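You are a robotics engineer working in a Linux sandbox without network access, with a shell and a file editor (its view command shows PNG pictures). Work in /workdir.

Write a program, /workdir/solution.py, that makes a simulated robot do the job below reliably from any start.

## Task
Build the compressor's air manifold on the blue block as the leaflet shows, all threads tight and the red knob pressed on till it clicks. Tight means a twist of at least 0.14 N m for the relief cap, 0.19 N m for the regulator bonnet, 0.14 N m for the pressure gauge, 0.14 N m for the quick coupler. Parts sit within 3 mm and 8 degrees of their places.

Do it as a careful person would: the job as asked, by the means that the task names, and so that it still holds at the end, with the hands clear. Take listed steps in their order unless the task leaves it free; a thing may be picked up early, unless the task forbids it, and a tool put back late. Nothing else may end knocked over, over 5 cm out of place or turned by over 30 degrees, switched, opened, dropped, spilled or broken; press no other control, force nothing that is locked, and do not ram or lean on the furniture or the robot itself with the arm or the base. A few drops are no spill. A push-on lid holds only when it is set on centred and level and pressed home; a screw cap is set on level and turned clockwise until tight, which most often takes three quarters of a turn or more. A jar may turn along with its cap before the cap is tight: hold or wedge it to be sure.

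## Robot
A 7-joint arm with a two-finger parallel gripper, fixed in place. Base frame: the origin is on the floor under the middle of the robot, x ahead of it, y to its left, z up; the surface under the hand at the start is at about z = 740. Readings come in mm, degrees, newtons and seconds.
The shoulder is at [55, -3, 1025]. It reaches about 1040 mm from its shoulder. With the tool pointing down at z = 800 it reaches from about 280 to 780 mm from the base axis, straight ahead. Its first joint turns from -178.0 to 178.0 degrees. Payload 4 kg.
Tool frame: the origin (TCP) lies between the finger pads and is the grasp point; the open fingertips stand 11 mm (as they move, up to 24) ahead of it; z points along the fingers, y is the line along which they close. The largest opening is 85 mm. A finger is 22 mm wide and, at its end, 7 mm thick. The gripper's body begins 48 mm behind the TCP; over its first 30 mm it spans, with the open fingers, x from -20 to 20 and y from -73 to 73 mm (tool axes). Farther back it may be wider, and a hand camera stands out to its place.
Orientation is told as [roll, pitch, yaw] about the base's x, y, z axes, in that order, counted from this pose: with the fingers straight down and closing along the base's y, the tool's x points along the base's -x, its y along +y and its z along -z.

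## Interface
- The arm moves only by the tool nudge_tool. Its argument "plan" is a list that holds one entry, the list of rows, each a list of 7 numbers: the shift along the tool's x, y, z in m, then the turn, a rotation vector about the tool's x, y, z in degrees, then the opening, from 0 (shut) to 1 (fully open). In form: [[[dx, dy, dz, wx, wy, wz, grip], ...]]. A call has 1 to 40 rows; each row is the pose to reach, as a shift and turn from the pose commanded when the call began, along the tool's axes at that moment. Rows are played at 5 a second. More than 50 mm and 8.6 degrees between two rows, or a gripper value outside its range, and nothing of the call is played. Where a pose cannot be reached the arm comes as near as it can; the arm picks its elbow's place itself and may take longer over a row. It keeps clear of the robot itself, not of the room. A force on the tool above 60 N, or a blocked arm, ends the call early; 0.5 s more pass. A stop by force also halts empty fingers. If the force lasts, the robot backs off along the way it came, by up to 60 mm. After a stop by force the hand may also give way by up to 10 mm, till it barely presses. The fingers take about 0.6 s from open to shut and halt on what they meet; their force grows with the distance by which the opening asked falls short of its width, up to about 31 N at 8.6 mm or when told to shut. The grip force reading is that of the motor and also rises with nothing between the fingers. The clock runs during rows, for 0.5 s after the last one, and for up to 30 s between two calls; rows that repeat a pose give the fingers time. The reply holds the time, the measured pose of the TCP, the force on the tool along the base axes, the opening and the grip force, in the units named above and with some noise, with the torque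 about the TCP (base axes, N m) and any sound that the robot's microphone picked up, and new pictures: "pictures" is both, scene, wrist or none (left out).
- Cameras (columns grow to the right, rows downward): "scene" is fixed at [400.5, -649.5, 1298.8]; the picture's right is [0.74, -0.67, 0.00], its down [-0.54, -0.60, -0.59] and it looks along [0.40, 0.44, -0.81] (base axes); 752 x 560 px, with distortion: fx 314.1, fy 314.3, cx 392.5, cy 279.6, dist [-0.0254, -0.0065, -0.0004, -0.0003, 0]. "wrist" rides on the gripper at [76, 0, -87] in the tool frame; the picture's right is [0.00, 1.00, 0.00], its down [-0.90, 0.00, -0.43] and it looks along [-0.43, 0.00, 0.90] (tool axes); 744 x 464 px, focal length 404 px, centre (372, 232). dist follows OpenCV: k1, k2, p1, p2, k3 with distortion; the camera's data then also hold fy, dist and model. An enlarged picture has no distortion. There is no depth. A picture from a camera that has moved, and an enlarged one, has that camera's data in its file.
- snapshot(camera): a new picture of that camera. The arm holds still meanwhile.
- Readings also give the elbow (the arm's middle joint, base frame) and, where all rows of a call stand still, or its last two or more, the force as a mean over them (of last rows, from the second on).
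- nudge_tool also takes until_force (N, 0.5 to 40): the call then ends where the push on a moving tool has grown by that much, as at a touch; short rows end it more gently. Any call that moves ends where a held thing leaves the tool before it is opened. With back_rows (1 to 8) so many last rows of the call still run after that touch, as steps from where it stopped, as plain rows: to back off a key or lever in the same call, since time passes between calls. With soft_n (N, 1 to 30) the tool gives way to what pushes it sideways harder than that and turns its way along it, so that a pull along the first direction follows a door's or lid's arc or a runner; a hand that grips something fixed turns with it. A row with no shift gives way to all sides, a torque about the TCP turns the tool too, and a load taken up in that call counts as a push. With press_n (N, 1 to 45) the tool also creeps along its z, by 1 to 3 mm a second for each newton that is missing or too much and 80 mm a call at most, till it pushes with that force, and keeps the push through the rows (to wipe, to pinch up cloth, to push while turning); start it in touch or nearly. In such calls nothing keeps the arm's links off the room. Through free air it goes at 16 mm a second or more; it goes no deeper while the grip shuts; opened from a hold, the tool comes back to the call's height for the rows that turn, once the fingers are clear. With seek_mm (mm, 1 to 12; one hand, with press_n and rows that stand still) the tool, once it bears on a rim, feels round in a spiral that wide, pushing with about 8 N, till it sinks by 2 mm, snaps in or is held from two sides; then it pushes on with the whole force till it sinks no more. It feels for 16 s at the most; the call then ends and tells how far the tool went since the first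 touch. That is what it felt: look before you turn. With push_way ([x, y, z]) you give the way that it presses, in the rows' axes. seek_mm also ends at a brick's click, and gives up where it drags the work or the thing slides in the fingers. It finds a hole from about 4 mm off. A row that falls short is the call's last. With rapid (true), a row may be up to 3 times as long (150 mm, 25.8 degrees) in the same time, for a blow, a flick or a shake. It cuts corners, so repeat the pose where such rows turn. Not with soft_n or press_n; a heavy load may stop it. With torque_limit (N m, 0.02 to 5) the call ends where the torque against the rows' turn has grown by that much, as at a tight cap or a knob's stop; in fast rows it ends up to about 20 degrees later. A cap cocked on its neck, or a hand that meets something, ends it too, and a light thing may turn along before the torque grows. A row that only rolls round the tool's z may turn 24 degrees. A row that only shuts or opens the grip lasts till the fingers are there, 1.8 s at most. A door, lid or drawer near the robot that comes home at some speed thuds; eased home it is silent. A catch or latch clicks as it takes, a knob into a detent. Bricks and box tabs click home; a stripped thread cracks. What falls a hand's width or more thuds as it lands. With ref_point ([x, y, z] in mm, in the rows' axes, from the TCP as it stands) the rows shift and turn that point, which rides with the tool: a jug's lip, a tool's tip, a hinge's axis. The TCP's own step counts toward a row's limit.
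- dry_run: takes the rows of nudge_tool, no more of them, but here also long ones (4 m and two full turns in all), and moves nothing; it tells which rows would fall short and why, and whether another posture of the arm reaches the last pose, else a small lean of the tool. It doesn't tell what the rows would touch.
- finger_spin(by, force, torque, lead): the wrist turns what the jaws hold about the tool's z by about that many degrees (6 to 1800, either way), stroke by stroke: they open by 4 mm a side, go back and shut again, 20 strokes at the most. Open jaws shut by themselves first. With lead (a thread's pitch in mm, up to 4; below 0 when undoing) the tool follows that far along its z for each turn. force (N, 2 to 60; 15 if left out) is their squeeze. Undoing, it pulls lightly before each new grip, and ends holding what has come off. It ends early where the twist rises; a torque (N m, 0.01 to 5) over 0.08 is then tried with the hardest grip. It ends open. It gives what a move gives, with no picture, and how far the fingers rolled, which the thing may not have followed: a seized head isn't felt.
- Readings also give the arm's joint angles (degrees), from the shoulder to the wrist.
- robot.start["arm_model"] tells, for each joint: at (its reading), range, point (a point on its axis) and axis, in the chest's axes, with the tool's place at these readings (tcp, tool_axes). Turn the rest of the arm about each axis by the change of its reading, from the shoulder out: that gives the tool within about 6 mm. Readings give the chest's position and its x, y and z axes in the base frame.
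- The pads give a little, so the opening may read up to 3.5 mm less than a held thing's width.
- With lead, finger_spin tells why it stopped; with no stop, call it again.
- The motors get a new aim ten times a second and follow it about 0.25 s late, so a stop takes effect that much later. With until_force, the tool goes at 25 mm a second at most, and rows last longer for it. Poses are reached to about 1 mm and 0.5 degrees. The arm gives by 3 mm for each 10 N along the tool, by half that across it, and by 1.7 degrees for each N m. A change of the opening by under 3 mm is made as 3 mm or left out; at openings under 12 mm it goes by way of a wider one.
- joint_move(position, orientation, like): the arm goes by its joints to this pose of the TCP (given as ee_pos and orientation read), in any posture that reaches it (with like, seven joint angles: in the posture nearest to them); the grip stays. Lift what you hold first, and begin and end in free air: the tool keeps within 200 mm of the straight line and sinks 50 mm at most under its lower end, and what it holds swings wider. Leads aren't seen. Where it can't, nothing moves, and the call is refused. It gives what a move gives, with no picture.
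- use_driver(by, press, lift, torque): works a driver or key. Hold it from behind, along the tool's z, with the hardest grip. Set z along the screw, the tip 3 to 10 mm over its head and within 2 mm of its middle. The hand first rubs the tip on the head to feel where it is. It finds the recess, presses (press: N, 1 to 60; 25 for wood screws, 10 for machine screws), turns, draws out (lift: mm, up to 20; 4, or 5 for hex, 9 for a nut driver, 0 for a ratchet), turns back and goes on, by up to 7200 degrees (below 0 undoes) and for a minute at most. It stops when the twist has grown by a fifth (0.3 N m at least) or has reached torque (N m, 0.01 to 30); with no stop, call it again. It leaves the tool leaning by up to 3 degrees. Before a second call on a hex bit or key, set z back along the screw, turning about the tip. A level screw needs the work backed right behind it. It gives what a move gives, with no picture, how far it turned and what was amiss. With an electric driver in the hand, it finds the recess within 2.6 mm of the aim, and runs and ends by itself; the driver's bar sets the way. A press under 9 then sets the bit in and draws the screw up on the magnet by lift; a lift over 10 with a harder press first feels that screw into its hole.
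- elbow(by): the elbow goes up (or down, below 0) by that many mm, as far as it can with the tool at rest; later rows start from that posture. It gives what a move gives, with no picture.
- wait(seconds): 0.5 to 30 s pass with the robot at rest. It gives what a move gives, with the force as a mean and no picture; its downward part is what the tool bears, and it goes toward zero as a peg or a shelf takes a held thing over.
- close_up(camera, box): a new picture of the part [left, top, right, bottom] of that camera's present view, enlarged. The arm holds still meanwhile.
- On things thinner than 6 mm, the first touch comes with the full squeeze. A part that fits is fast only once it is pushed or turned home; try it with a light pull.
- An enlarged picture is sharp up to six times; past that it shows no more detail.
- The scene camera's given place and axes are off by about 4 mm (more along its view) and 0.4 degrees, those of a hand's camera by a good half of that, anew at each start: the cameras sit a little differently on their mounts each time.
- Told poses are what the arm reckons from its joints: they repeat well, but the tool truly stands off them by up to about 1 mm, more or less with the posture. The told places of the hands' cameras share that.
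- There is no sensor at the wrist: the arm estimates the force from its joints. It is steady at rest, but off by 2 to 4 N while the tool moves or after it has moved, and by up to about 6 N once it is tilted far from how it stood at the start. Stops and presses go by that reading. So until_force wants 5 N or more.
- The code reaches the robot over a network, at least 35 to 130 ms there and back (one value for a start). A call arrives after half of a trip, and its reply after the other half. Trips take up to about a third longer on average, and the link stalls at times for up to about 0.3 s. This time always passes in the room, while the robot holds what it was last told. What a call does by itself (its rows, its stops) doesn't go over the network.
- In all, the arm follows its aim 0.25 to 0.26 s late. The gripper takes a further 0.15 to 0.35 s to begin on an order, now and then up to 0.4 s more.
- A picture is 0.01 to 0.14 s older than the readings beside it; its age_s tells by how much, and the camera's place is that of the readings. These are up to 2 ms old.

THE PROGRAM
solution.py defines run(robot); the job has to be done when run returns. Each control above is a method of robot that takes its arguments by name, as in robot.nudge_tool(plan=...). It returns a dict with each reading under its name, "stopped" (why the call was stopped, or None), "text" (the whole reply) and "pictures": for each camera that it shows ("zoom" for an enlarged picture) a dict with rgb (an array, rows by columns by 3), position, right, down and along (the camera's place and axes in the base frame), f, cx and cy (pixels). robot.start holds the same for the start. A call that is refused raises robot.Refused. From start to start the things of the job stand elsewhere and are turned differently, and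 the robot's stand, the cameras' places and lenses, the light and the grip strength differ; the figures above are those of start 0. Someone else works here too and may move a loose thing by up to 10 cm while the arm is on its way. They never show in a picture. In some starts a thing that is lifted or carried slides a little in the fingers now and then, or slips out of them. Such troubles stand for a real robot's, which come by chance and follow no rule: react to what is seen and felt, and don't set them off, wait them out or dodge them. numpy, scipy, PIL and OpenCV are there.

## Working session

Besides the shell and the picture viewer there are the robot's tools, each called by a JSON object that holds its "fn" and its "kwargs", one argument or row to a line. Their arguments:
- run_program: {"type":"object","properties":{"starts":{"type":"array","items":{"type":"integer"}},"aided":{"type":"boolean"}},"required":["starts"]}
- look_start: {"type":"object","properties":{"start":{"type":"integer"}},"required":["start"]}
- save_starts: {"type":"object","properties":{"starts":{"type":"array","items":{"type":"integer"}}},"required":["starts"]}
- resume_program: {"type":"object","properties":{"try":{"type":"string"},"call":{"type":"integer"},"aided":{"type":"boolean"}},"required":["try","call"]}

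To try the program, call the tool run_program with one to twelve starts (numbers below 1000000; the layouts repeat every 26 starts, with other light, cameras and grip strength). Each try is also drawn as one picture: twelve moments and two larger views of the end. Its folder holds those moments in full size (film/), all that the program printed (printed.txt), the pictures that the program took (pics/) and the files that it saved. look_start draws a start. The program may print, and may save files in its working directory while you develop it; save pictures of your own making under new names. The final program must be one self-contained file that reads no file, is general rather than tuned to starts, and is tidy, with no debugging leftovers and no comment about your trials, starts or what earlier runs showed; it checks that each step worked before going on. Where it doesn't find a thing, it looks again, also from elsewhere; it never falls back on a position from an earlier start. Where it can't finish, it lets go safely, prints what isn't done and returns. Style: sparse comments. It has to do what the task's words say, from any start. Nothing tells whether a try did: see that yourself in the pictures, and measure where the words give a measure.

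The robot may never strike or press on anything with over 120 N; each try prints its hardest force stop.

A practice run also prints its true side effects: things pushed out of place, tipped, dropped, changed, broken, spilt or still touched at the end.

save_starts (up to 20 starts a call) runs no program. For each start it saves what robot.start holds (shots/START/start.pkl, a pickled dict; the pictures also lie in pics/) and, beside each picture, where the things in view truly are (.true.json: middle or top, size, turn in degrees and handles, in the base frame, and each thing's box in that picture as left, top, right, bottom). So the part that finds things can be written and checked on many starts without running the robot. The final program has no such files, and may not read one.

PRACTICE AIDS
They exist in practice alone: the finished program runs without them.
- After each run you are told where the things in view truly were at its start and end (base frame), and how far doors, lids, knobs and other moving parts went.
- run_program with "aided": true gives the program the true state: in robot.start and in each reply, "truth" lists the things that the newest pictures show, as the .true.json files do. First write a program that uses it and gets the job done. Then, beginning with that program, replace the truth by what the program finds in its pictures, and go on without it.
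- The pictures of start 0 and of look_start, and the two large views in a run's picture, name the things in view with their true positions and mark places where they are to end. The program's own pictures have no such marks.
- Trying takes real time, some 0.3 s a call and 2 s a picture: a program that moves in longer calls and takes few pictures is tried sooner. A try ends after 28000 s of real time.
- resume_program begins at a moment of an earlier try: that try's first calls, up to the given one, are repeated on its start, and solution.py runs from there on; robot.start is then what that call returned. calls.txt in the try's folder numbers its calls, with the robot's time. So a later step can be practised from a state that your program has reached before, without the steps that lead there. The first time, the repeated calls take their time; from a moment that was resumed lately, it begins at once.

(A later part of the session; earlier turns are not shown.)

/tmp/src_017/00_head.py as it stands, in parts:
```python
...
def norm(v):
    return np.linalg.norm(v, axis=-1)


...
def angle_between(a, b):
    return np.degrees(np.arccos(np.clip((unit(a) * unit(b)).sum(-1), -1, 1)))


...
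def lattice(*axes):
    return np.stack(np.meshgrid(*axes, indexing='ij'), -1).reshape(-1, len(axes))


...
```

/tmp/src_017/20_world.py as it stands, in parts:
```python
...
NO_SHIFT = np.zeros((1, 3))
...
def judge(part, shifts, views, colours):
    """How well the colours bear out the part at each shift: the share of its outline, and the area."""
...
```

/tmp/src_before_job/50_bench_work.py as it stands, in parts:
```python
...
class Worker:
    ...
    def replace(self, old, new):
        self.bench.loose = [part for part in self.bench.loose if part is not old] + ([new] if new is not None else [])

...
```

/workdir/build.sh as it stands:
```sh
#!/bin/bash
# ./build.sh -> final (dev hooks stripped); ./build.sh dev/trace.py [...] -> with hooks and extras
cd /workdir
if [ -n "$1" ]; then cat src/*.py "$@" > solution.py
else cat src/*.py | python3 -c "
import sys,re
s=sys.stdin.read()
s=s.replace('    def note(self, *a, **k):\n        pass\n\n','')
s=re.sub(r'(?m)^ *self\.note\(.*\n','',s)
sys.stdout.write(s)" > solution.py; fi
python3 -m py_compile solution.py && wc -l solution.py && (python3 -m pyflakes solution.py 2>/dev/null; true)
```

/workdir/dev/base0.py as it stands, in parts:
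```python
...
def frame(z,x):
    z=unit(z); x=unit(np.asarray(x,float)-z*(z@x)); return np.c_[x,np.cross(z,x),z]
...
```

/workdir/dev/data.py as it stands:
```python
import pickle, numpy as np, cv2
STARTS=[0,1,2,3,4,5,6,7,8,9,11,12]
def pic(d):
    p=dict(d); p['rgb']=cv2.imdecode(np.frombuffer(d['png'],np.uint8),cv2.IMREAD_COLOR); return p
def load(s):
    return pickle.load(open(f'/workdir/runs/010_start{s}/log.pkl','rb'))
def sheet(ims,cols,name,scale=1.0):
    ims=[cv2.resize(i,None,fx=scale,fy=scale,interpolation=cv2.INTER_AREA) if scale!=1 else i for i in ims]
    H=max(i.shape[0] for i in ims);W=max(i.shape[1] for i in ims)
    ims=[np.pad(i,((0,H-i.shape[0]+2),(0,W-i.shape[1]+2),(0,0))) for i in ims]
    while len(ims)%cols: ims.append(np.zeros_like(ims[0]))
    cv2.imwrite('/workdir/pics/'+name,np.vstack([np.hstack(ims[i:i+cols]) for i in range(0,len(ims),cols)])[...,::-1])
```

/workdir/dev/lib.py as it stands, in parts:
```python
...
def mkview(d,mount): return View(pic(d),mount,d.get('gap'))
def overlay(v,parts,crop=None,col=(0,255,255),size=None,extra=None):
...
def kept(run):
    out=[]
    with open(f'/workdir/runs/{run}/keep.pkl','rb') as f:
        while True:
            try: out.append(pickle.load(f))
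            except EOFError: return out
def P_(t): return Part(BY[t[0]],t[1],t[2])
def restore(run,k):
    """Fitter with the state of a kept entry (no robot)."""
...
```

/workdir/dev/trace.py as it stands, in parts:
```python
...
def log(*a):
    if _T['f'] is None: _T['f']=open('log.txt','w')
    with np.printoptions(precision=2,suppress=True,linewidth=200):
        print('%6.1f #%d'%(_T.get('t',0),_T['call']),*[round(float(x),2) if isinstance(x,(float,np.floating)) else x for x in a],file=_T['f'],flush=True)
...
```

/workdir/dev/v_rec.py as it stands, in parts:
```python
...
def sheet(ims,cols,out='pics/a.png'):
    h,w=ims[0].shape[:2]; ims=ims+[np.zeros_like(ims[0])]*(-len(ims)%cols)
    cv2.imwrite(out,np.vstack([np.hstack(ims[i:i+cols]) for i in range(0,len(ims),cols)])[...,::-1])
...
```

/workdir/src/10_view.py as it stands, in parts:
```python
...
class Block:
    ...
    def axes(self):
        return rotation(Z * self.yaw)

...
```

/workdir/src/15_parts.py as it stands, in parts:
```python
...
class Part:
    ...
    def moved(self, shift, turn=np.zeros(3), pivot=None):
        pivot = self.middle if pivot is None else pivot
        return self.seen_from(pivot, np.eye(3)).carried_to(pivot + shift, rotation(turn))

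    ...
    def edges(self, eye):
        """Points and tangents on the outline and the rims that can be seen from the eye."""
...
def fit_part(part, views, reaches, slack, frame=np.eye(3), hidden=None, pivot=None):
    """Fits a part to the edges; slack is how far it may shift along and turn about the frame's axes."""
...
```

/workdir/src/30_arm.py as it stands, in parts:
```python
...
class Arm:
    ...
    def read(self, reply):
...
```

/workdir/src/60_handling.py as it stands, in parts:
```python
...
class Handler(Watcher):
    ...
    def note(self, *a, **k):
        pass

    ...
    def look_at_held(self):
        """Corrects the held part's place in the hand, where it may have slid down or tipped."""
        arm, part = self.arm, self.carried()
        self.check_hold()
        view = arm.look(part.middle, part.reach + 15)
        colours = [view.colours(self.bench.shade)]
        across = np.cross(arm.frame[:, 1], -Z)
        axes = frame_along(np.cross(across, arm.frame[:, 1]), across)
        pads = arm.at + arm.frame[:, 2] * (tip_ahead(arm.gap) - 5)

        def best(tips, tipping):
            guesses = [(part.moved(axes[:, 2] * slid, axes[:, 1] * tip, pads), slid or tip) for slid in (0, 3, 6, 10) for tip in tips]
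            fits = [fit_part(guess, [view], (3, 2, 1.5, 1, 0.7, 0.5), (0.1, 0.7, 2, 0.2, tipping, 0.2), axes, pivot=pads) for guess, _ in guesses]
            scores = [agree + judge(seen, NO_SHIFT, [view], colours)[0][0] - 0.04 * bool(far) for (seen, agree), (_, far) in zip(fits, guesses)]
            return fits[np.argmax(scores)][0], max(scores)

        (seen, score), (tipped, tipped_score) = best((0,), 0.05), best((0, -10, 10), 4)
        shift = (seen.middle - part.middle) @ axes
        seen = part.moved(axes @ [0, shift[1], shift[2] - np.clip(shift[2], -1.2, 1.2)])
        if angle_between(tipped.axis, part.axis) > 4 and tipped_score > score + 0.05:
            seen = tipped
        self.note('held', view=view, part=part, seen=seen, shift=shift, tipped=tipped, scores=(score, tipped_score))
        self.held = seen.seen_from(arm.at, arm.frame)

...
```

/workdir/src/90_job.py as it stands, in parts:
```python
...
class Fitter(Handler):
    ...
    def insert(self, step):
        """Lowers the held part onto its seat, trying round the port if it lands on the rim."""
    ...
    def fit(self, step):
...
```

```bash
cd /workdir && python3 - <<'E'
def sub(f,a,b):
    s=open(f).read(); assert s.count(a)==1,(f,a,s.count(a)); open(f,'w').write(s.replace(a,b))
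f='src/60_handling.py'
s=open(f).read()
a=s.index("        def best(tips"); b=s.index("        self.note('held'")
s=s[:a]+'''        aside = 0.1 + 2 * norm(arm.frame[:2, 2])

        def best(tips, tipping):
            fits = []
            for slid, tip in lattice((0, 3, 6, 10), tips):
                seen, agree = fit_part(part.moved(axes[:, 2] * slid, axes[:, 1] * tip, pads), [view], (3, 2, 1.5, 1, 0.7, 0.5),
                                       (aside, 0.7, 2, 0.2, tipping, 0.2), axes, pivot=pads)
                fits.append((seen, agree + judge(seen, NO_SHIFT, [view], colours)[0][0] - norm(seen.middle - part.middle) / 50))
            return max(fits, key=lambda fit: fit[1])

        (seen, score), (tipped, tipped_score) = best((0,), 0.05), best((0, -10, 10), 4)
        shift = (seen.middle - part.middle) @ axes
        seen = part.moved(axes @ (shift - np.clip(shift, -1.2, 1.2) * [1, 0, 1]))
        if angle_between(tipped.axis, part.axis) > 4 and tipped_score > score + 0.05:
            seen = tipped
'''+s[b:]
open(f,'w').write(s)
E
cat > dev/t_held.py <<'E'
import sys; sys.path.insert(0,'/workdir/dev')
from lib import *
res={}; ims=[]
for run in sys.argv[1:]:
    last=None; K=kept(run); w=restore(run,K[0])
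    for k in K:
        if k['tag']=='hover': last=None
        if k['tag']!='held' or last: continue
        last=1; S=k['state']
        if k['part'][0]=='relief poppet' and k['call']>200: continue
        for n in ('at','frame','gap'): setattr(w.arm,n,S[n])
        w.held=P_(S['held']); v=mkview(k['view'],S['mount']); w.arm.look=lambda *a:v; got={}; w.note=lambda tag,**kk:got.update(kk)
        w.look_at_held(); part=got['part']; top=angle_between(S['frame'][:,2],-Z)<3 and part.tilt<5
        res.setdefault((part.kind.name,top),[]).append([*got['shift'],angle_between(got['seen'].axis,part.axis),got['scores'][0]])
        if got['scores'][0]<1 or norm(got['shift'])>2.5: ims.append(overlay(v,[got['seen']],crop=part.reach+8,size=300))
np.set_printoptions(precision=1,suppress=True,linewidth=220)
for (n,top),r in sorted(res.items()):
    r=np.array(r)[:8]; print('%-16s'%n,'top ' if top else 'side','x',r[:,0],'z',r[:,2],'rot',r[:,3].max().round(1),'score',r[:,4].min().round(2))
sheet(ims[:15],5,'a.png')
E
python3 dev/t_held.py 017_start{0,1,4,5,8,9}
```

```text
large spring     top  x [-0.  0. -0. -0.] z [-0.6  0.1 -0.5 -0.4] rot 7.4 score 1.06
pressure gauge   side x [0.5] z [2.4] rot 0.0 score 1.37
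pressure gauge   top  x [-0. -0.] z [-1.2 -1.4] rot 5.1 score 0.88
quick coupler    side x [0.1 1.5] z [ 0.5 -0.7] rot 0.0 score 1.29
quick coupler    top  x [0.] z [0.7] rot 0.0 score 1.26
regulator bonnet side x [-0.   1.9 -0.2  1.3 -0.1] z [ 2.4 -0.1  0.5 -0.9 -0.9] rot 0.0 score 1.15
regulator bonnet top  x [ 0.  0. -0.] z [ 1.6  1.  -0.5] rot 0.0 score 1.27
regulator knob   side x [-0.2] z [-0.5] rot 0.0 score 1.81
regulator knob   top  x [ 0. -0.] z [-0.1  0.2] rot 0.0 score 1.67
regulator piston top  x [-0. -0.  0.  0.] z [-0.  -0.1  0.1 -0.1] rot 0.0 score 0.67
relief cap       side x [ 0.8  1.9 -0.   1.2  0.   0.8] z [-0.  -0.9 -0.5 -0.7  0.3 -0.3] rot 0.0 score 0.85
relief cap       top  x [ 0.  0. -0.  0.] z [ 0.6  0.2 -0.  -0.3] rot 0.0 score 1.61
relief poppet    side x [-0. -0.  0. -0. -0. -0. -0. -0.] z [-1.3 -1.2  0.1 -0.9 -1.7 -0.  -0.6 -0.7] rot 0.0 score 1.35
relief poppet    top  x [ 0. -0. -0. -0.] z [ 0.3 -1.2 -0.2 -0.7] rot 0.0 score 1.36
small spring     top  x [-0.  0.  0. -0.] z [-0.4  0.7  0.1 -0.1] rot 10.8 score 0.97
valve pin        top  x [ 0. -0. -0. -0.] z [-0.4 -0.9 -0.5 -0.7] rot 0.0 score 1.54
```

View /workdir/pics/a.png

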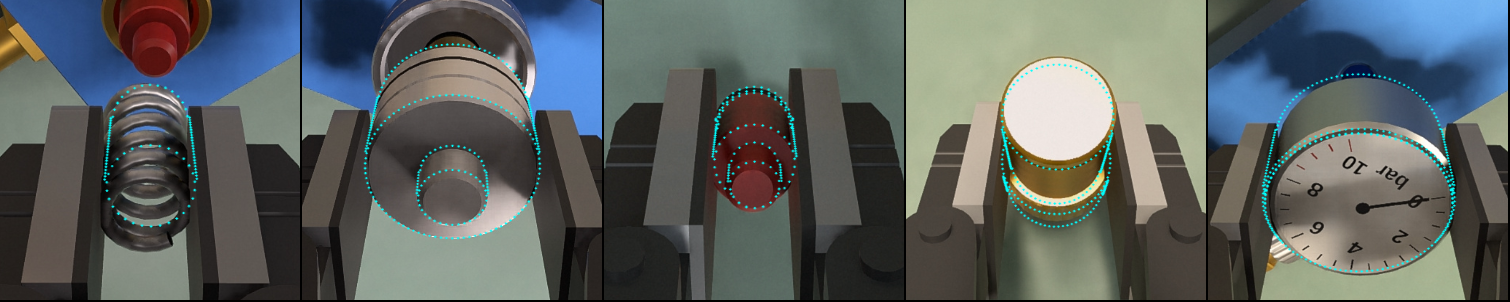

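```bash
cd /workdir && sed -i 's/tipped_score > score + 0.05/tipped_score > score + 0.3/' src/60_handling.py && python3 dev/t_held.py 017_start{0,1,4,5,8,9} | grep -v "rot 0.0"; ./build.sh dev/trace.py
```

```text
1884 solution.py
```

{"fn": "run_program", "kwargs": {
  "starts": [0,1,2,3,4,5,6,7,8,9,11,12],
  "aided": true
}}

```text
start 0: the program ran to its end; ended at 1421 s after 866 calls; force stops 0; side effects: none; picture: runs/019_start0/film.png
truly, at the start (base frame, mm): relief poppet middle [521.0, -45.0, 746.0], turned -92.0 degrees; small spring middle [719.0, 103.0, 776.0], turned -160.0 degrees; valve pin middle [861.0, 155.0, 755.0], turned -132.0 degrees; regulator piston middle [789.0, 153.0, 756.0], turned -33.0 degrees; large spring middle [725.0, 1.0, 780.0], turned 176.0 degrees; relief cap middle [591.0, 87.0, 753.0], turned -44.0 degrees; regulator bonnet middle [734.0, -137.0, 763.0], turned -162.0 degrees; regulator knob middle [654.0, -145.0, 752.0], turned 52.0 degrees; pressure gauge middle [596.0, -336.0, 760.0], turned 133.0 degrees; quick coupler middle [687.0, -451.0, 752.0], turned -28.0 degrees; quick coupler middle [537.0, -471.0, 752.0], turned 113.0 degrees
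truly, at the end (base frame, mm): relief cap middle [605.0, -8.0, 804.0], turned -88.0 degrees; regulator bonnet middle [605.0, -74.0, 816.0], turned 133.0 degrees; regulator knob middle [605.0, -74.0, 855.0], turned 52.0 degrees; pressure gauge middle [605.0, -150.0, 787.0], turned 97.0 degrees; quick coupler middle [605.0, -210.0, 791.0], turned 87.0 degrees; quick coupler middle [605.0, -260.0, 791.0], turned -100.0 degrees

start 1: the program ran to its end; ended at 1359 s after 785 calls; force stops 0; side effects: none; picture: runs/019_start1/film.png
truly, at the start (base frame, mm): relief poppet middle [335.0, -593.0, 753.0], turned 25.0 degrees; small spring middle [532.0, -473.0, 776.0], turned 136.0 degrees; valve pin middle [391.0, -547.0, 755.0], turned 103.0 degrees; regulator piston middle [259.0, -486.0, 756.0], turned -6.0 degrees; large spring middle [512.0, -523.0, 780.0], turned 136.0 degrees; relief cap middle [624.0, -336.0, 753.0], turned -179.0 degrees; regulator bonnet middle [32.0, -673.0, 763.0], turned 144.0 degrees; regulator knob middle [127.0, -758.0, 752.0], turned 13.0 degrees; pressure gauge middle [195.0, -584.0, 760.0], turned 30.0 degrees; quick coupler middle [243.0, -695.0, 753.0], turned -104.0 degrees; quick coupler middle [452.0, -609.0, 752.0], turned 1.0 degrees
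truly, at the end (base frame, mm): relief cap middle [422.0, -433.0, 804.0], turned -123.0 degrees; regulator bonnet middle [375.0, -480.0, 816.0], turned -157.0 degrees; regulator knob middle [375.0, -480.0, 855.0], turned -33.0 degrees; pressure gauge middle [322.0, -534.0, 787.0], turned 5.0 degrees; quick coupler middle [279.0, -576.0, 791.0], turned 63.0 degrees; quick coupler middle [244.0, -612.0, 791.0], turned 62.0 degrees

start 2: the program ran to its end; ended at 1482 s after 883 calls; force stops 0; side effects: none; picture: runs/019_start2/film.png
truly, at the start (base frame, mm): relief poppet middle [738.0, 330.0, 753.0], turned 46.0 degrees; small spring middle [736.0, 205.0, 776.0], turned -176.0 degrees; valve pin middle [654.0, -90.0, 755.0], turned -160.0 degrees; regulator piston middle [458.0, 111.0, 756.0], turned -15.0 degrees; large spring middle [729.0, 94.0, 780.0], turned 178.0 degrees; relief cap middle [623.0, 280.0, 753.0], turned 115.0 degrees; regulator bonnet middle [539.0, -367.0, 763.0], turned -142.0 degrees; regulator knob middle [649.0, -417.0, 752.0], turned -148.0 degrees; pressure gauge middle [652.0, 178.0, 760.0], turned 14.0 degrees; quick coupler middle [542.0, -219.0, 752.0], turned -29.0 degrees; quick coupler middle [683.0, -16.0, 752.0], turned -151.0 degrees
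truly, at the end (base frame, mm): relief cap middle [605.0, 92.0, 804.0], turned 84.0 degrees; regulator bonnet middle [605.0, 26.0, 816.0], turned -20.0 degrees; regulator knob middle [605.0, 26.0, 855.0], turned 156.0 degrees; pressure gauge middle [605.0, -50.0, 787.0], turned 28.0 degrees; quick coupler middle [605.0, -110.0, 791.0], turned -58.0 degrees; quick coupler middle [605.0, -160.0, 791.0], turned -61.0 degrees

start 3: the program ran to its end; ended at 1492 s after 909 calls; force stops 0; side effects: none; picture: runs/019_start3/film.png
truly, at the start (base frame, mm): relief poppet middle [677.0, -259.0, 753.0], turned -143.0 degrees; small spring middle [727.0, 6.0, 776.0], turned -157.0 degrees; valve pin middle [639.0, -24.0, 755.0], turned -178.0 degrees; regulator piston middle [566.0, 104.0, 756.0], turned 72.0 degrees; large spring middle [725.0, -130.0, 780.0], turned 180.0 degrees; relief cap middle [780.0, 103.0, 753.0], turned 79.0 degrees; regulator bonnet middle [744.0, -277.0, 763.0], turned -79.0 degrees; regulator knob middle [726.0, -561.0, 752.0], turned 121.0 degrees; pressure gauge middle [617.0, -448.0, 760.0], turned 87.0 degrees; quick coupler middle [688.0, -407.0, 752.0], turned -91.0 degrees; quick coupler middle [541.0, -526.0, 752.0], turned 165.0 degrees
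truly, at the end (base frame, mm): relief cap middle [605.0, -108.0, 804.0], turned -37.0 degrees; regulator bonnet middle [605.0, -174.0, 816.0], turned -35.0 degrees; regulator knob middle [605.0, -174.0, 855.0], turned 91.0 degrees; pressure gauge middle [605.0, -250.0, 787.0], turned 153.0 degrees; quick coupler middle [605.0, -360.0, 791.0], turned 41.0 degrees; quick coupler middle [605.0, -310.0, 791.0], turned -47.0 degrees

start 4: the program ran to its end; ended at 1834 s after 1147 calls; force stops 0; side effects: none; picture: runs/019_start4/film.png
truly, at the start (base frame, mm): relief poppet middle [794.0, 69.0, 746.0], turned 147.0 degrees; small spring middle [735.0, 118.0, 776.0], turned -170.0 degrees; valve pin middle [669.0, 207.0, 755.0], turned -64.0 degrees; regulator piston middle [489.0, 193.0, 756.0], turned 92.0 degrees; large spring middle [725.0, 23.0, 780.0], turned -160.0 degrees; relief cap middle [664.0, 10.0, 753.0], turned -14.0 degrees; regulator bonnet middle [539.0, -436.0, 763.0], turned 59.0 degrees; regulator knob middle [823.0, -460.0, 752.0], turned -83.0 degrees; pressure gauge middle [784.0, -213.0, 761.0], turned -69.0 degrees; quick coupler middle [764.0, -145.0, 753.0], turned 18.0 degrees; quick coupler middle [600.0, -474.0, 752.0], turned 131.0 degrees
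truly, at the end (base frame, mm): relief cap middle [605.0, -8.0, 804.0], turned -86.0 degrees; regulator bonnet middle [605.0, -74.0, 816.0], turned -28.0 degrees; regulator knob middle [605.0, -74.0, 855.0], turned -32.0 degrees; pressure gauge middle [605.0, -150.0, 787.0], turned -51.0 degrees; quick coupler middle [605.0, -210.0, 791.0], turned -78.0 degrees; quick coupler middle [605.0, -260.0, 791.0], turned -30.0 degrees

start 5: the program ran to its end; ended at 1367 s after 800 calls; force stops 0; side effects: none; picture: runs/019_start5/film.png
truly, at the start (base frame, mm): relief poppet middle [672.0, 432.0, 753.0], turned 82.0 degrees; small spring middle [712.0, 277.0, 776.0], turned 176.0 degrees; valve pin middle [546.0, 111.0, 755.0], turned 108.0 degrees; regulator piston middle [555.0, 237.0, 756.0], turned 27.0 degrees; large spring middle [731.0, 194.0, 780.0], turned -177.0 degrees; relief cap middle [572.0, 393.0, 753.0], turned -88.0 degrees; regulator bonnet middle [666.0, -82.0, 763.0], turned 73.0 degrees; regulator knob middle [450.0, 72.0, 752.0], turned -79.0 degrees; pressure gauge middle [740.0, 38.0, 760.0], turned -104.0 degrees; quick coupler middle [541.0, -274.0, 752.0], turned 106.0 degrees; quick coupler middle [787.0, -224.0, 752.0], turned 81.0 degrees
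truly, at the end (base frame, mm): relief cap middle [605.0, 192.0, 804.0], turned -82.0 degrees; regulator bonnet middle [605.0, 126.0, 816.0], turned -79.0 degrees; regulator knob middle [605.0, 126.0, 855.0], turned -80.0 degrees; pressure gauge middle [605.0, 50.0, 787.0], turned 152.0 degrees; quick coupler middle [605.0, -10.0, 791.0], turned -47.0 degrees; quick coupler middle [605.0, -60.0, 791.0], turned -66.0 degrees

start 6: the program ran to its end; ended at 1463 s after 823 calls; force stops 0; side effects: none; picture: runs/019_start6/film.png
truly, at the start (base frame, mm): relief poppet middle [764.0, 220.0, 753.0], turned 75.0 degrees; small spring middle [728.0, 135.0, 776.0], turned 168.0 degrees; valve pin middle [695.0, 182.0, 755.0], turned 17.0 degrees; regulator piston middle [678.0, -60.0, 756.0], turned -140.0 degrees; large spring middle [725.0, 20.0, 780.0], turned 179.0 degrees; relief cap middle [576.0, 168.0, 753.0], turned -156.0 degrees; regulator bonnet middle [666.0, -289.0, 763.0], turned 88.0 degrees; regulator knob middle [600.0, -404.0, 752.0], turned 102.0 degrees; pressure gauge middle [659.0, 75.0, 760.0], turned -84.0 degrees; quick coupler middle [771.0, -59.0, 752.0], turned -6.0 degrees; quick coupler middle [771.0, -425.0, 752.0], turned 55.0 degrees
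truly, at the end (base frame, mm): relief cap middle [605.0, 42.0, 804.0], turned -39.0 degrees; regulator bonnet middle [605.0, -24.0, 816.0], turned -23.0 degrees; regulator knob middle [605.0, -24.0, 855.0], turned 102.0 degrees; pressure gauge middle [605.0, -100.0, 787.0], turned -155.0 degrees; quick coupler middle [605.0, -160.0, 791.0], turned -61.0 degrees; quick coupler middle [605.0, -210.0, 791.0], turned -72.0 degrees

start 7: the program ran to its end; ended at 1426 s after 824 calls; force stops 0; side effects: none; picture: runs/019_start7/film.png
truly, at the start (base frame, mm): relief poppet middle [543.0, -116.0, 753.0], turned -132.0 degrees; small spring middle [714.0, 97.0, 776.0], turned -180.0 degrees; valve pin middle [656.0, 169.0, 755.0], turned 180.0 degrees; regulator piston middle [453.0, -110.0, 756.0], turned -16.0 degrees; large spring middle [729.0, -49.0, 780.0], turned -169.0 degrees; relief cap middle [860.0, 67.0, 753.0], turned -123.0 degrees; regulator bonnet middle [741.0, -198.0, 763.0], turned 70.0 degrees; regulator knob middle [664.0, -409.0, 752.0], turned -55.0 degrees; pressure gauge middle [711.0, -140.0, 760.0], turned 45.0 degrees; quick coupler middle [684.0, -546.0, 752.0], turned 25.0 degrees; quick coupler middle [651.0, -222.0, 752.0], turned -105.0 degrees
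truly, at the end (base frame, mm): relief cap middle [605.0, -58.0, 804.0], turned -22.0 degrees; regulator bonnet middle [605.0, -124.0, 816.0], turned -9.0 degrees; regulator knob middle [605.0, -124.0, 855.0], turned 8.0 degrees; pressure gauge middle [605.0, -200.0, 787.0], turned -60.0 degrees; quick coupler middle [605.0, -310.0, 791.0], turned -102.0 degrees; quick coupler middle [605.0, -260.0, 791.0], turned -38.0 degrees

start 8: the program ran to its end; ended at 1486 s after 915 calls; force stops 0; side effects: none; picture: runs/019_start8/film.png
truly, at the start (base frame, mm): relief poppet middle [534.0, -128.0, 753.0], turned -85.0 degrees; small spring middle [720.0, 144.0, 776.0], turned 153.0 degrees; valve pin middle [768.0, 11.0, 755.0], turned -154.0 degrees; regulator piston middle [612.0, 252.0, 756.0], turned 51.0 degrees; large spring middle [718.0, 15.0, 780.0], turned -179.0 degrees; relief cap middle [559.0, 34.0, 753.0], turned 5.0 degrees; regulator bonnet middle [732.0, -135.0, 763.0], turned -20.0 degrees; regulator knob middle [793.0, -368.0, 752.0], turned -87.0 degrees; pressure gauge middle [692.0, -498.0, 760.0], turned 21.0 degrees; quick coupler middle [559.0, -72.0, 752.0], turned 88.0 degrees; quick coupler middle [678.0, -275.0, 752.0], turned -111.0 degrees
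truly, at the end (base frame, mm): relief cap middle [605.0, -8.0, 804.0], turned -72.0 degrees; regulator bonnet middle [605.0, -74.0, 816.0], turned -41.0 degrees; regulator knob middle [605.0, -74.0, 855.0], turned -47.0 degrees; pressure gauge middle [605.0, -150.0, 787.0], turned 30.0 degrees; quick coupler middle [605.0, -210.0, 791.0], turned -137.0 degrees; quick coupler middle [605.0, -260.0, 791.0], turned -60.0 degrees

start 9: the program ran to its end; ended at 1593 s after 1068 calls; force stops 0; side effects: none; picture: runs/019_start9/film.png
truly, at the start (base frame, mm): relief poppet middle [654.0, 40.0, 753.0], turned 167.0 degrees; small spring middle [732.0, 202.0, 776.0], turned -176.0 degrees; valve pin middle [717.0, -28.0, 755.0], turned -153.0 degrees; regulator piston middle [559.0, 204.0, 756.0], turned 108.0 degrees; large spring middle [725.0, 95.0, 780.0], turned -169.0 degrees; relief cap middle [675.0, 240.0, 753.0], turned -56.0 degrees; regulator bonnet middle [520.0, -253.0, 763.0], turned -171.0 degrees; regulator knob middle [762.0, -90.0, 752.0], turned -63.0 degrees; pressure gauge middle [659.0, -405.0, 760.0], turned 126.0 degrees; quick coupler middle [775.0, -311.0, 753.0], turned 31.0 degrees; quick coupler middle [599.0, -397.0, 752.0], turned -83.0 degrees; manifold leaflet middle [917.0, -91.0, 873.0], turned -91.0 degrees
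truly, at the end (base frame, mm): relief cap middle [605.0, 92.0, 804.0], turned -35.0 degrees; regulator bonnet middle [605.0, 26.0, 816.0], turned -107.0 degrees; regulator knob middle [605.0, 26.0, 855.0], turned -64.0 degrees; pressure gauge middle [456.0, -31.0, 761.0], turned 180.0 degrees; quick coupler middle [775.0, -311.0, 753.0], turned 31.0 degrees; quick coupler middle [599.0, -397.0, 752.0], turned -83.0 degrees
Trouble: the pressure gauge is nowhere to be seen.
Not done: pressure gauge, quick coupler, quick coupler

start 11: the program ran to its end; ended at 1577 s after 928 calls; force stops 0; side effects: none; picture: runs/019_start11/film.png
truly, at the start (base frame, mm): relief poppet middle [797.0, 361.0, 753.0], turned 138.0 degrees; small spring middle [728.0, 267.0, 776.0], turned 157.0 degrees; valve pin middle [714.0, 63.0, 755.0], turned -39.0 degrees; regulator piston middle [505.0, 30.0, 756.0], turned 92.0 degrees; large spring middle [725.0, 170.0, 780.0], turned 180.0 degrees; relief cap middle [666.0, 380.0, 753.0], turned -174.0 degrees; regulator bonnet middle [845.0, -236.0, 763.0], turned -47.0 degrees; regulator knob middle [607.0, -179.0, 752.0], turned -9.0 degrees; pressure gauge middle [627.0, -227.0, 760.0], turned -12.0 degrees; quick coupler middle [768.0, -99.0, 752.0], turned 123.0 degrees; quick coupler middle [563.0, -60.0, 754.0], turned -95.0 degrees; long slat middle [525.0, -445.0, 751.0], turned -90.0 degrees; long slat middle [581.0, -445.0, 751.0], turned -90.0 degrees
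truly, at the end (base frame, mm): relief cap middle [605.0, 192.0, 804.0], turned 3.0 degrees; regulator bonnet middle [605.0, 126.0, 816.0], turned -14.0 degrees; regulator knob middle [605.0, 126.0, 855.0], turned -9.0 degrees; pressure gauge middle [605.0, 50.0, 787.0], turned -177.0 degrees; quick coupler middle [605.0, -10.0, 791.0], turned -48.0 degrees; quick coupler middle [605.0, -60.0, 791.0], turned -90.0 degrees

start 12: the program ran to its end; ended at 1421 s after 847 calls; force stops 0; side effects: none; picture: runs/019_start12/film.png
truly, at the start (base frame, mm): relief poppet middle [795.0, 115.0, 746.0], turned 95.0 degrees; small spring middle [727.0, 216.0, 776.0], turned -170.0 degrees; valve pin middle [542.0, -26.0, 755.0], turned -101.0 degrees; regulator piston middle [661.0, 5.0, 756.0], turned -116.0 degrees; large spring middle [725.0, 70.0, 780.0], turned 180.0 degrees; relief cap middle [429.0, 235.0, 753.0], turned 169.0 degrees; regulator bonnet middle [745.0, -73.0, 763.0], turned -152.0 degrees; regulator knob middle [460.0, -138.0, 752.0], turned -75.0 degrees; pressure gauge middle [671.0, -196.0, 760.0], turned 54.0 degrees; quick coupler middle [811.0, -326.0, 752.0], turned 165.0 degrees; quick coupler middle [635.0, -334.0, 752.0], turned 102.0 degrees; long slat middle [525.0, -545.0, 751.0], turned -90.0 degrees; long slat middle [581.0, -545.0, 751.0], turned -90.0 degrees
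truly, at the end (base frame, mm): relief cap middle [605.0, 92.0, 804.0], turned 4.0 degrees; regulator bonnet middle [605.0, 26.0, 816.0], turned -41.0 degrees; regulator knob middle [605.0, 26.0, 855.0], turned -75.0 degrees; pressure gauge middle [605.0, -50.0, 787.0], turned -2.0 degrees; quick coupler middle [605.0, -160.0, 791.0], turned -59.0 degrees; quick coupler middle [605.0, -110.0, 791.0], turned -88.0 degrees
```

```bash
cd /workdir && cat > dev/rep.sh <<'E'
#!/bin/bash
# short report of a run: troubles, slides, searches
for d in runs/$1_start*; do echo "-- $d $(grep -m1 'pick ' $d/log.txt | grep -o 'grip [0-9.]*') picks $(grep -c ' pick ' $d/log.txt) $(tail -1 $d/log.txt | cut -c1-40)"
grep -E "TROUBLE|SLID|CRASH|SEARCH|LOST|hemmed|   ! |insert.*shift \[ ?-?(0\. +-?)?[12]" $d/log.txt | grep -v "heard: snap$" | cut -c1-${2:-170} | head -${3:-14}; done
E
chmod +x dev/rep.sh; dev/rep.sh 019
```

```text
-- runs/019_start0 grip 30.9 picks 20 1421.4 #866 end cpu 70.46
 445.6 #272   held SLID [ 0.85 -0.66  3.26] tip 1.66 [1.16 1.4 ] tb [ 1.   1.7 -0.9] tilt 1/0 gap 16.7
1010.7 #635    ! nudge_tool stopped in row 4: the held thing left the tool; the commanded pose is now the measured one 
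1010.7 #635 TROUBLE the quick coupler slipped out
-- runs/019_start1 grip 25.9 picks 17 1358.9 #785 end cpu 68.85
 131.7 #84   held SLID [0.   0.03 3.17] tip 10.43 [0.89 0.96] tb [ 0.1  0.4 -0.5] tilt 0/0 gap 12.9
 156.7 #102 TROUBLE the relief cap is not where it was
 166.1 #109 inspect relief cap LOST
-- runs/019_start11 grip 28.1 picks 23 1576.8 #928 end cpu 75.13
  87.0 #46   held SLID [0.23 0.41 6.18] tip 9.0 [1.59 1.8 ] tb [ 0.6 -1.  -2. ] tilt 1/0 gap 12.3
 467.4 #288   held SLID [-0.01 -0.42  4.08] tip 1.87 [0.69 0.77] tb [-0.7 -0.8 -5.3] tilt 1/0 gap 35.1
 608.6 #381   held SLID [ 3.01 -0.13  0.02] tip 0.54 [1.23 1.2 ] tb [-1.1  2.2 -0.6] tilt 0/0 gap 51.7
1101.6 #660    ! nudge_tool stopped in row 4: the held thing left the tool; the commanded pose is now the measured one 
1104.3 #661 TROUBLE the quick coupler slipped out
1344.6 #798 SEARCH quick coupler []
-- runs/019_start12 grip 26.3 picks 20 1421.0 #847 end cpu 73.03
-- runs/019_start2 grip 22.6 picks 21 1482.2 #883 end cpu 73.31
 201.4 #130 TROUBLE the relief cap is not where it was
 210.1 #137 inspect relief cap LOST
-- runs/019_start3 grip 25.4 picks 21 1492.2 #909 end cpu 74.96
  20.7 #18    ! nudge_tool  out of reach, approached as far as the arm can: row 5 (row 5: joint 4 at its end (1 is at the shoulder); short by 11.0 mm and 0.0 degrees)
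 431.1 #276   held SLID [ 0.01 -0.32  3.4 ] tip 0.92 [1.14 1.13] tb [ 0.  -0.4 -4. ] tilt 0/0 gap 35.2
1035.6 #649 TROUBLE the quick coupler is not where it was
1039.8 #654 inspect quick coupler LOST
1058.6 #668    ! nudge_tool stopped in row 4: the held thing left the tool; the commanded pose is now the measured one 
1058.6 #668 TROUBLE the quick coupler slipped out
1137.8 #722   held SLID [ 2.61 -0.16  1.77] tip 1.31 [1.43 1.36] tb [ 0.9  1.4 -0.7] tilt 0/0 gap 24.4
1364.5 #858   held SLID [0.01 0.05 4.28] tip 1.71 [0.93 1.03] tb [-0.   0.7 -4. ] tilt 1/0 gap 24.0
-- runs/019_start4 grip 28.9 picks 30 1833.9 #1147 end cpu 88.95
 187.3 #121 SEARCH small spring []
 250.4 #170    ! nudge_tool stopped in row 12: the held thing left the tool; the commanded pose is now the measured one heard: thud
 250.4 #170 TROUBLE the arm was stopped on its way
 261.9 #179 SEARCH relief cap []
 321.2 #223   held SLID [2.29 0.45 2.45] tip 0.92 [1.09 1.11] tb [-0.6  2.3 -1.2] tilt 1/0 gap 22.8
 343.6 #240 TROUBLE the relief cap is not where it was
 351.1 #247 inspect relief cap LOST
1033.8 #677 TROUBLE the regulator knob will not stand upright
-- runs/019_start5 grip 42.9 picks 19 1366.5 #800 end cpu 71.32
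 557.2 #352   held SLID [ 2.39  1.36 -0.37] tip 0.79 [1.32 1.36] tb [-1.2 -1.2  0.6] tilt 1/0 gap 51.7
 601.8 #384   held SLID [ 0.01 -0.37  3.64] tip 1.25 [1.29 1.42] tb [-0.3  0.4 -0.6] tilt 0/0 gap 31.9
1213.6 #721   held SLID [ 2.75 -0.1   1.54] tip 1.98 [1.36 1.28] tb [ 0.   1.3 -0.4] tilt 0/0 gap 24.7
-- runs/019_start6 grip 36.4 picks 21 1463.1 #823 end cpu 75.64
1031.3 #597   held SLID [0.22 0.81 2.81] tip 0.19 [1.26 1.26] tb [ 0.3 -2.4 -2.1] tilt 90/90 gap 24.9
-- runs/019_start7 grip 42.2 picks 20 1425.7 #824 end cpu 87.76
 189.5 #117   held SLID [-0.    0.81  3.63] tip 3.19 [1.63 1.78] tb [-0.5 -0.1 -2.2] tilt 98/94 gap 26.7
 630.2 #401   held SLID [-0.   -1.07  2.44] tip 0.19 [1.33 1.28] tb [-0.7  0.7 -0.5] tilt 0/0 gap 32.0
-- runs/019_start8 grip 27.4 picks 21 1485.8 #915 end cpu 86.22
 470.0 #305   held SLID [0.   0.21 4.11] tip 8.64 [0.88 1.3 ] tb [-0.1  0.6 -1.2] tilt 0/0 gap 21.1
 692.9 #435 hemmed {'name': 'quick coupler'}
 849.4 #546   held SLID [-0.38  0.82  6.43] tip 1.25 [1.33 1.39] tb [ 0.5  0.4 -5.8] tilt 0/0 gap 41.1
 903.5 #591 insert pressure gauge shift [1.1 0. ] off [ 0.46 -0.1   3.3 ] foot 3.3 [-0.9  2.   1.9]
 914.0 #600 insert pressure gauge shift [-1.1  0. ] off [-0.99  0.25 -0.5 ] foot -0.49 [-0.7 -0.5  1.9]
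1135.2 #725 insert quick coupler shift [1.1 0. ] off [-0.16  1.47  0.18] foot 0.18 [-6.1  4.2  5.9]
1294.0 #808    ! nudge_tool stopped in row 4: the held thing left the tool; the commanded pose is now the measured one 
1294.0 #808 TROUBLE the quick coupler slipped out
1304.4 #815 SEARCH quick coupler []
-- runs/019_start9 grip 45.0 picks 12 1593.3 #1068 end cpu 159.33
 120.4 #68 SEARCH small spring []
 585.1 #380   held SLID [-0.01  0.38  4.6 ] tip 1.35 [1.22 1.29] tb [ 0.7  1.5 -1.5] tilt 1/0 gap 31.6
 610.0 #395 insert regulator bonnet shift [1.1 0. ] off [ 1.17 -1.29 -4.22] foot -4.22 [-0.3 -0.6 -1.1]
 790.6 #496 inspect pressure gauge LOST
 821.0 #518 SEARCH pressure gauge ['pressure gauge']
 832.5 #523 SEARCH pressure gauge []
 840.0 #530 inspect pressure gauge LOST
 871.2 #553 SEARCH pressure gauge ['pressure gauge']
 882.5 #558 SEARCH pressure gauge []
 882.5 #558 TROUBLE the pressure gauge is nowhere to be seen
 893.0 #567 inspect pressure gauge LOST
 924.8 #591 SEARCH pressure gauge ['pressure gauge']
 935.2 #596 SEARCH pressure gauge []
 942.4 #603 inspect pressure gauge LOST
```

```bash
cd /workdir && for s in 0 3 8 11; do echo "-- $s"; grep -B5 -A5 "held thing left" runs/019_start$s/log.txt | cut -c1-190; done; echo; grep -B4 -A4 "held thing left" runs/019_start4/log.txt | cut -c1-190
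```

```text
-- 0
 985.8 #616 ===== quick coupler
 990.6 #619   recognise quick coupler 1.35
 993.7 #621   recognise quick coupler 1.39
 993.7 #622 inspect quick coupler tb [ 1.  -0.9 -1.7] tilt 90/90 moved [ 0.2 -0.3  0. ]
1000.7 #627   hover share 0.44 agree 0.76 [ 0.51 -0.15 -0.  ] tb [ 0.5 -0.8 -1.7] tilt 90/90
1010.7 #635    ! nudge_tool stopped in row 4: the held thing left the tool; the commanded pose is now the measured one 
1010.7 #635 TROUBLE the quick coupler slipped out
1013.6 #637 ===== quick coupler
1018.5 #640   recognise quick coupler 1.61
1018.5 #641   STOCK gone [] new [('quick coupler', 'tb [ 2.  -0.3 -0.7] tilt 90/90')] missing []
1018.5 #641 inspect quick coupler tb [ 1.1 -0.9 -1.7] tilt 90/90 moved [-0.4 -0.7  0. ]
-- 3
1039.8 #654 inspect quick coupler LOST
1042.0 #656   recognise quick coupler 1.51
1045.8 #658   recognise quick coupler 1.47
1045.8 #659 inspect quick coupler tb [-0.1 -0.6 -0.6] tilt 90/90 moved [-0.2 -0.1 -0. ]
1051.2 #663   hover share 0.37 agree 0.88 [-0.14  0.51  0.  ] tb [ 0.  -1.1 -0.6] tilt 90/90
1058.6 #668    ! nudge_tool stopped in row 4: the held thing left the tool; the commanded pose is now the measured one 
1058.6 #668 TROUBLE the quick coupler slipped out
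1061.5 #670 ===== quick coupler
1066.6 #673   recognise quick coupler 1.53
1071.6 #676   recognise quick coupler 1.55
1071.6 #677   STOCK gone [] new [] missing ['quick coupler']
-- 8
1257.9 #781 pick quick coupler cost 7.51 lean 0 slant 90 w 48.0 gap 48.1 grip 27.9 J [-22.  65.   7.  44.  -6.  71.   6.]
1261.6 #783   held  [-0.    1.2  -0.57] tip 0.03 [1.65 1.67] tb [-0.3  0.5 -1.5] tilt 89/90 gap 48.1
1274.5 #793   recognise quick coupler 1.63
1274.5 #794 inspect quick coupler tb [-0.5  2.  -2.1] tilt 86/90 moved [-2.9 -1.3  0. ]
1283.7 #800   hover share 0.15 agree 0.78 [ 0.31  0.41 -0.  ] tb [-0.8  1.6 -2.1] tilt 86/90
1294.0 #808    ! nudge_tool stopped in row 4: the held thing left the tool; the commanded pose is now the measured one 
1294.0 #808 TROUBLE the quick coupler slipped out
1296.9 #810 ===== quick coupler
1304.4 #815   STOCK gone [] new [('quick coupler', 'tb [ 0.   0.5 -2.1] tilt 90/90')] missing []
1304.4 #815 SEARCH quick coupler []
1307.7 #817   recognise quick coupler 1.48
-- 11
1073.5 #640 ===== quick coupler
1077.2 #643   recognise quick coupler 1.21
1080.2 #645   recognise quick coupler 1.37
1080.2 #646 inspect quick coupler tb [ 1.5 -0.1 -0.5] tilt 93/90 moved [-0.2 -0.  -0. ]
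1090.6 #652   hover share 0.3 agree 0.9 [-0.31 -0.62  0.  ] tb [ 1.8  0.5 -0.5] tilt 93/90
1101.6 #660    ! nudge_tool stopped in row 4: the held thing left the tool; the commanded pose is now the measured one 
1101.6 #660 pick quick coupler cost 9.66 lean 0 slant 90 w 48.0 gap 29.6 grip 2.7 J [-12.  44.  -7.  94.   6.  43.   1.]
1104.3 #661 TROUBLE the quick coupler slipped out
1107.3 #663 ===== quick coupler
1112.4 #666   recognise quick coupler 1.61
1112.4 #667   STOCK gone [] new [] missing ['quick coupler']

 229.0 #155   recognise relief cap 1.73
 229.0 #156 inspect relief cap tb [-0.8 -0.2 -1.9] tilt 94/94 moved [ 0.1 -0.1  0. ]
 236.9 #161   hover share 0.98 agree 0.88 [-0.02 -0.34  0.  ] tb [-0.8  0.1 -1.9] tilt 94/94
 247.3 #169 pick relief cap cost 2.26 lean 4 slant 90 w 23.5 gap 20.4 grip 28.6 J [ 11.  59.  27.  60. -25.  70.  -0.]
 250.4 #170    ! nudge_tool stopped in row 12: the held thing left the tool; the commanded pose is now the measured one heard: thud
 250.4 #170 TROUBLE the arm was stopped on its way
 257.0 #175 on_port small spring [0.19 0.75 0.88 2.54 0.67 0.81 5.04 0.66 0.85 8.5  0.56 0.67] [([800.0, 824.0], 0)]
 257.0 #175 ===== relief cap
 261.9 #179   STOCK gone ['pressure gauge'] new [('relief cap', 'tb [-0.6 -0.5 -1.9] tilt 94/94'), ('pressure gauge', 'tb [-0.2 -0.2 -1.2] tilt 90/90')] missing []
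```

```bash
cd /workdir && cat > dev/v_slid.py <<'E'
import sys,glob,os; sys.path.insert(0,'/workdir/dev')
from lib import *
ims=[]
for run in sorted(glob.glob('/workdir/runs/%s_start*'%sys.argv[1])):
    run=os.path.basename(run)
    for k in kept(run):
        if k['tag']!='held': continue
        p,s=P_(k['part']),P_(k['steady'])
        if norm(p.middle-s.middle)<1.5 and angle_between(p.axis,s.axis)<1: continue
        v=mkview(k['view'],k['state']['mount'])
        a=overlay(v,[s],crop=p.reach+8,size=300,extra=p.edges(v.at)[0][::3])
        cv2.putText(a,f"{run[9:]} #{k['call']}",(4,16),0,0.6,(255,255,0),2); ims.append(a)
s=int(os.environ.get('S',0)); sheet(ims[s:s+20],5,'a.png')
E
python3 dev/v_slid.py 019
```

```text
(no output)
```

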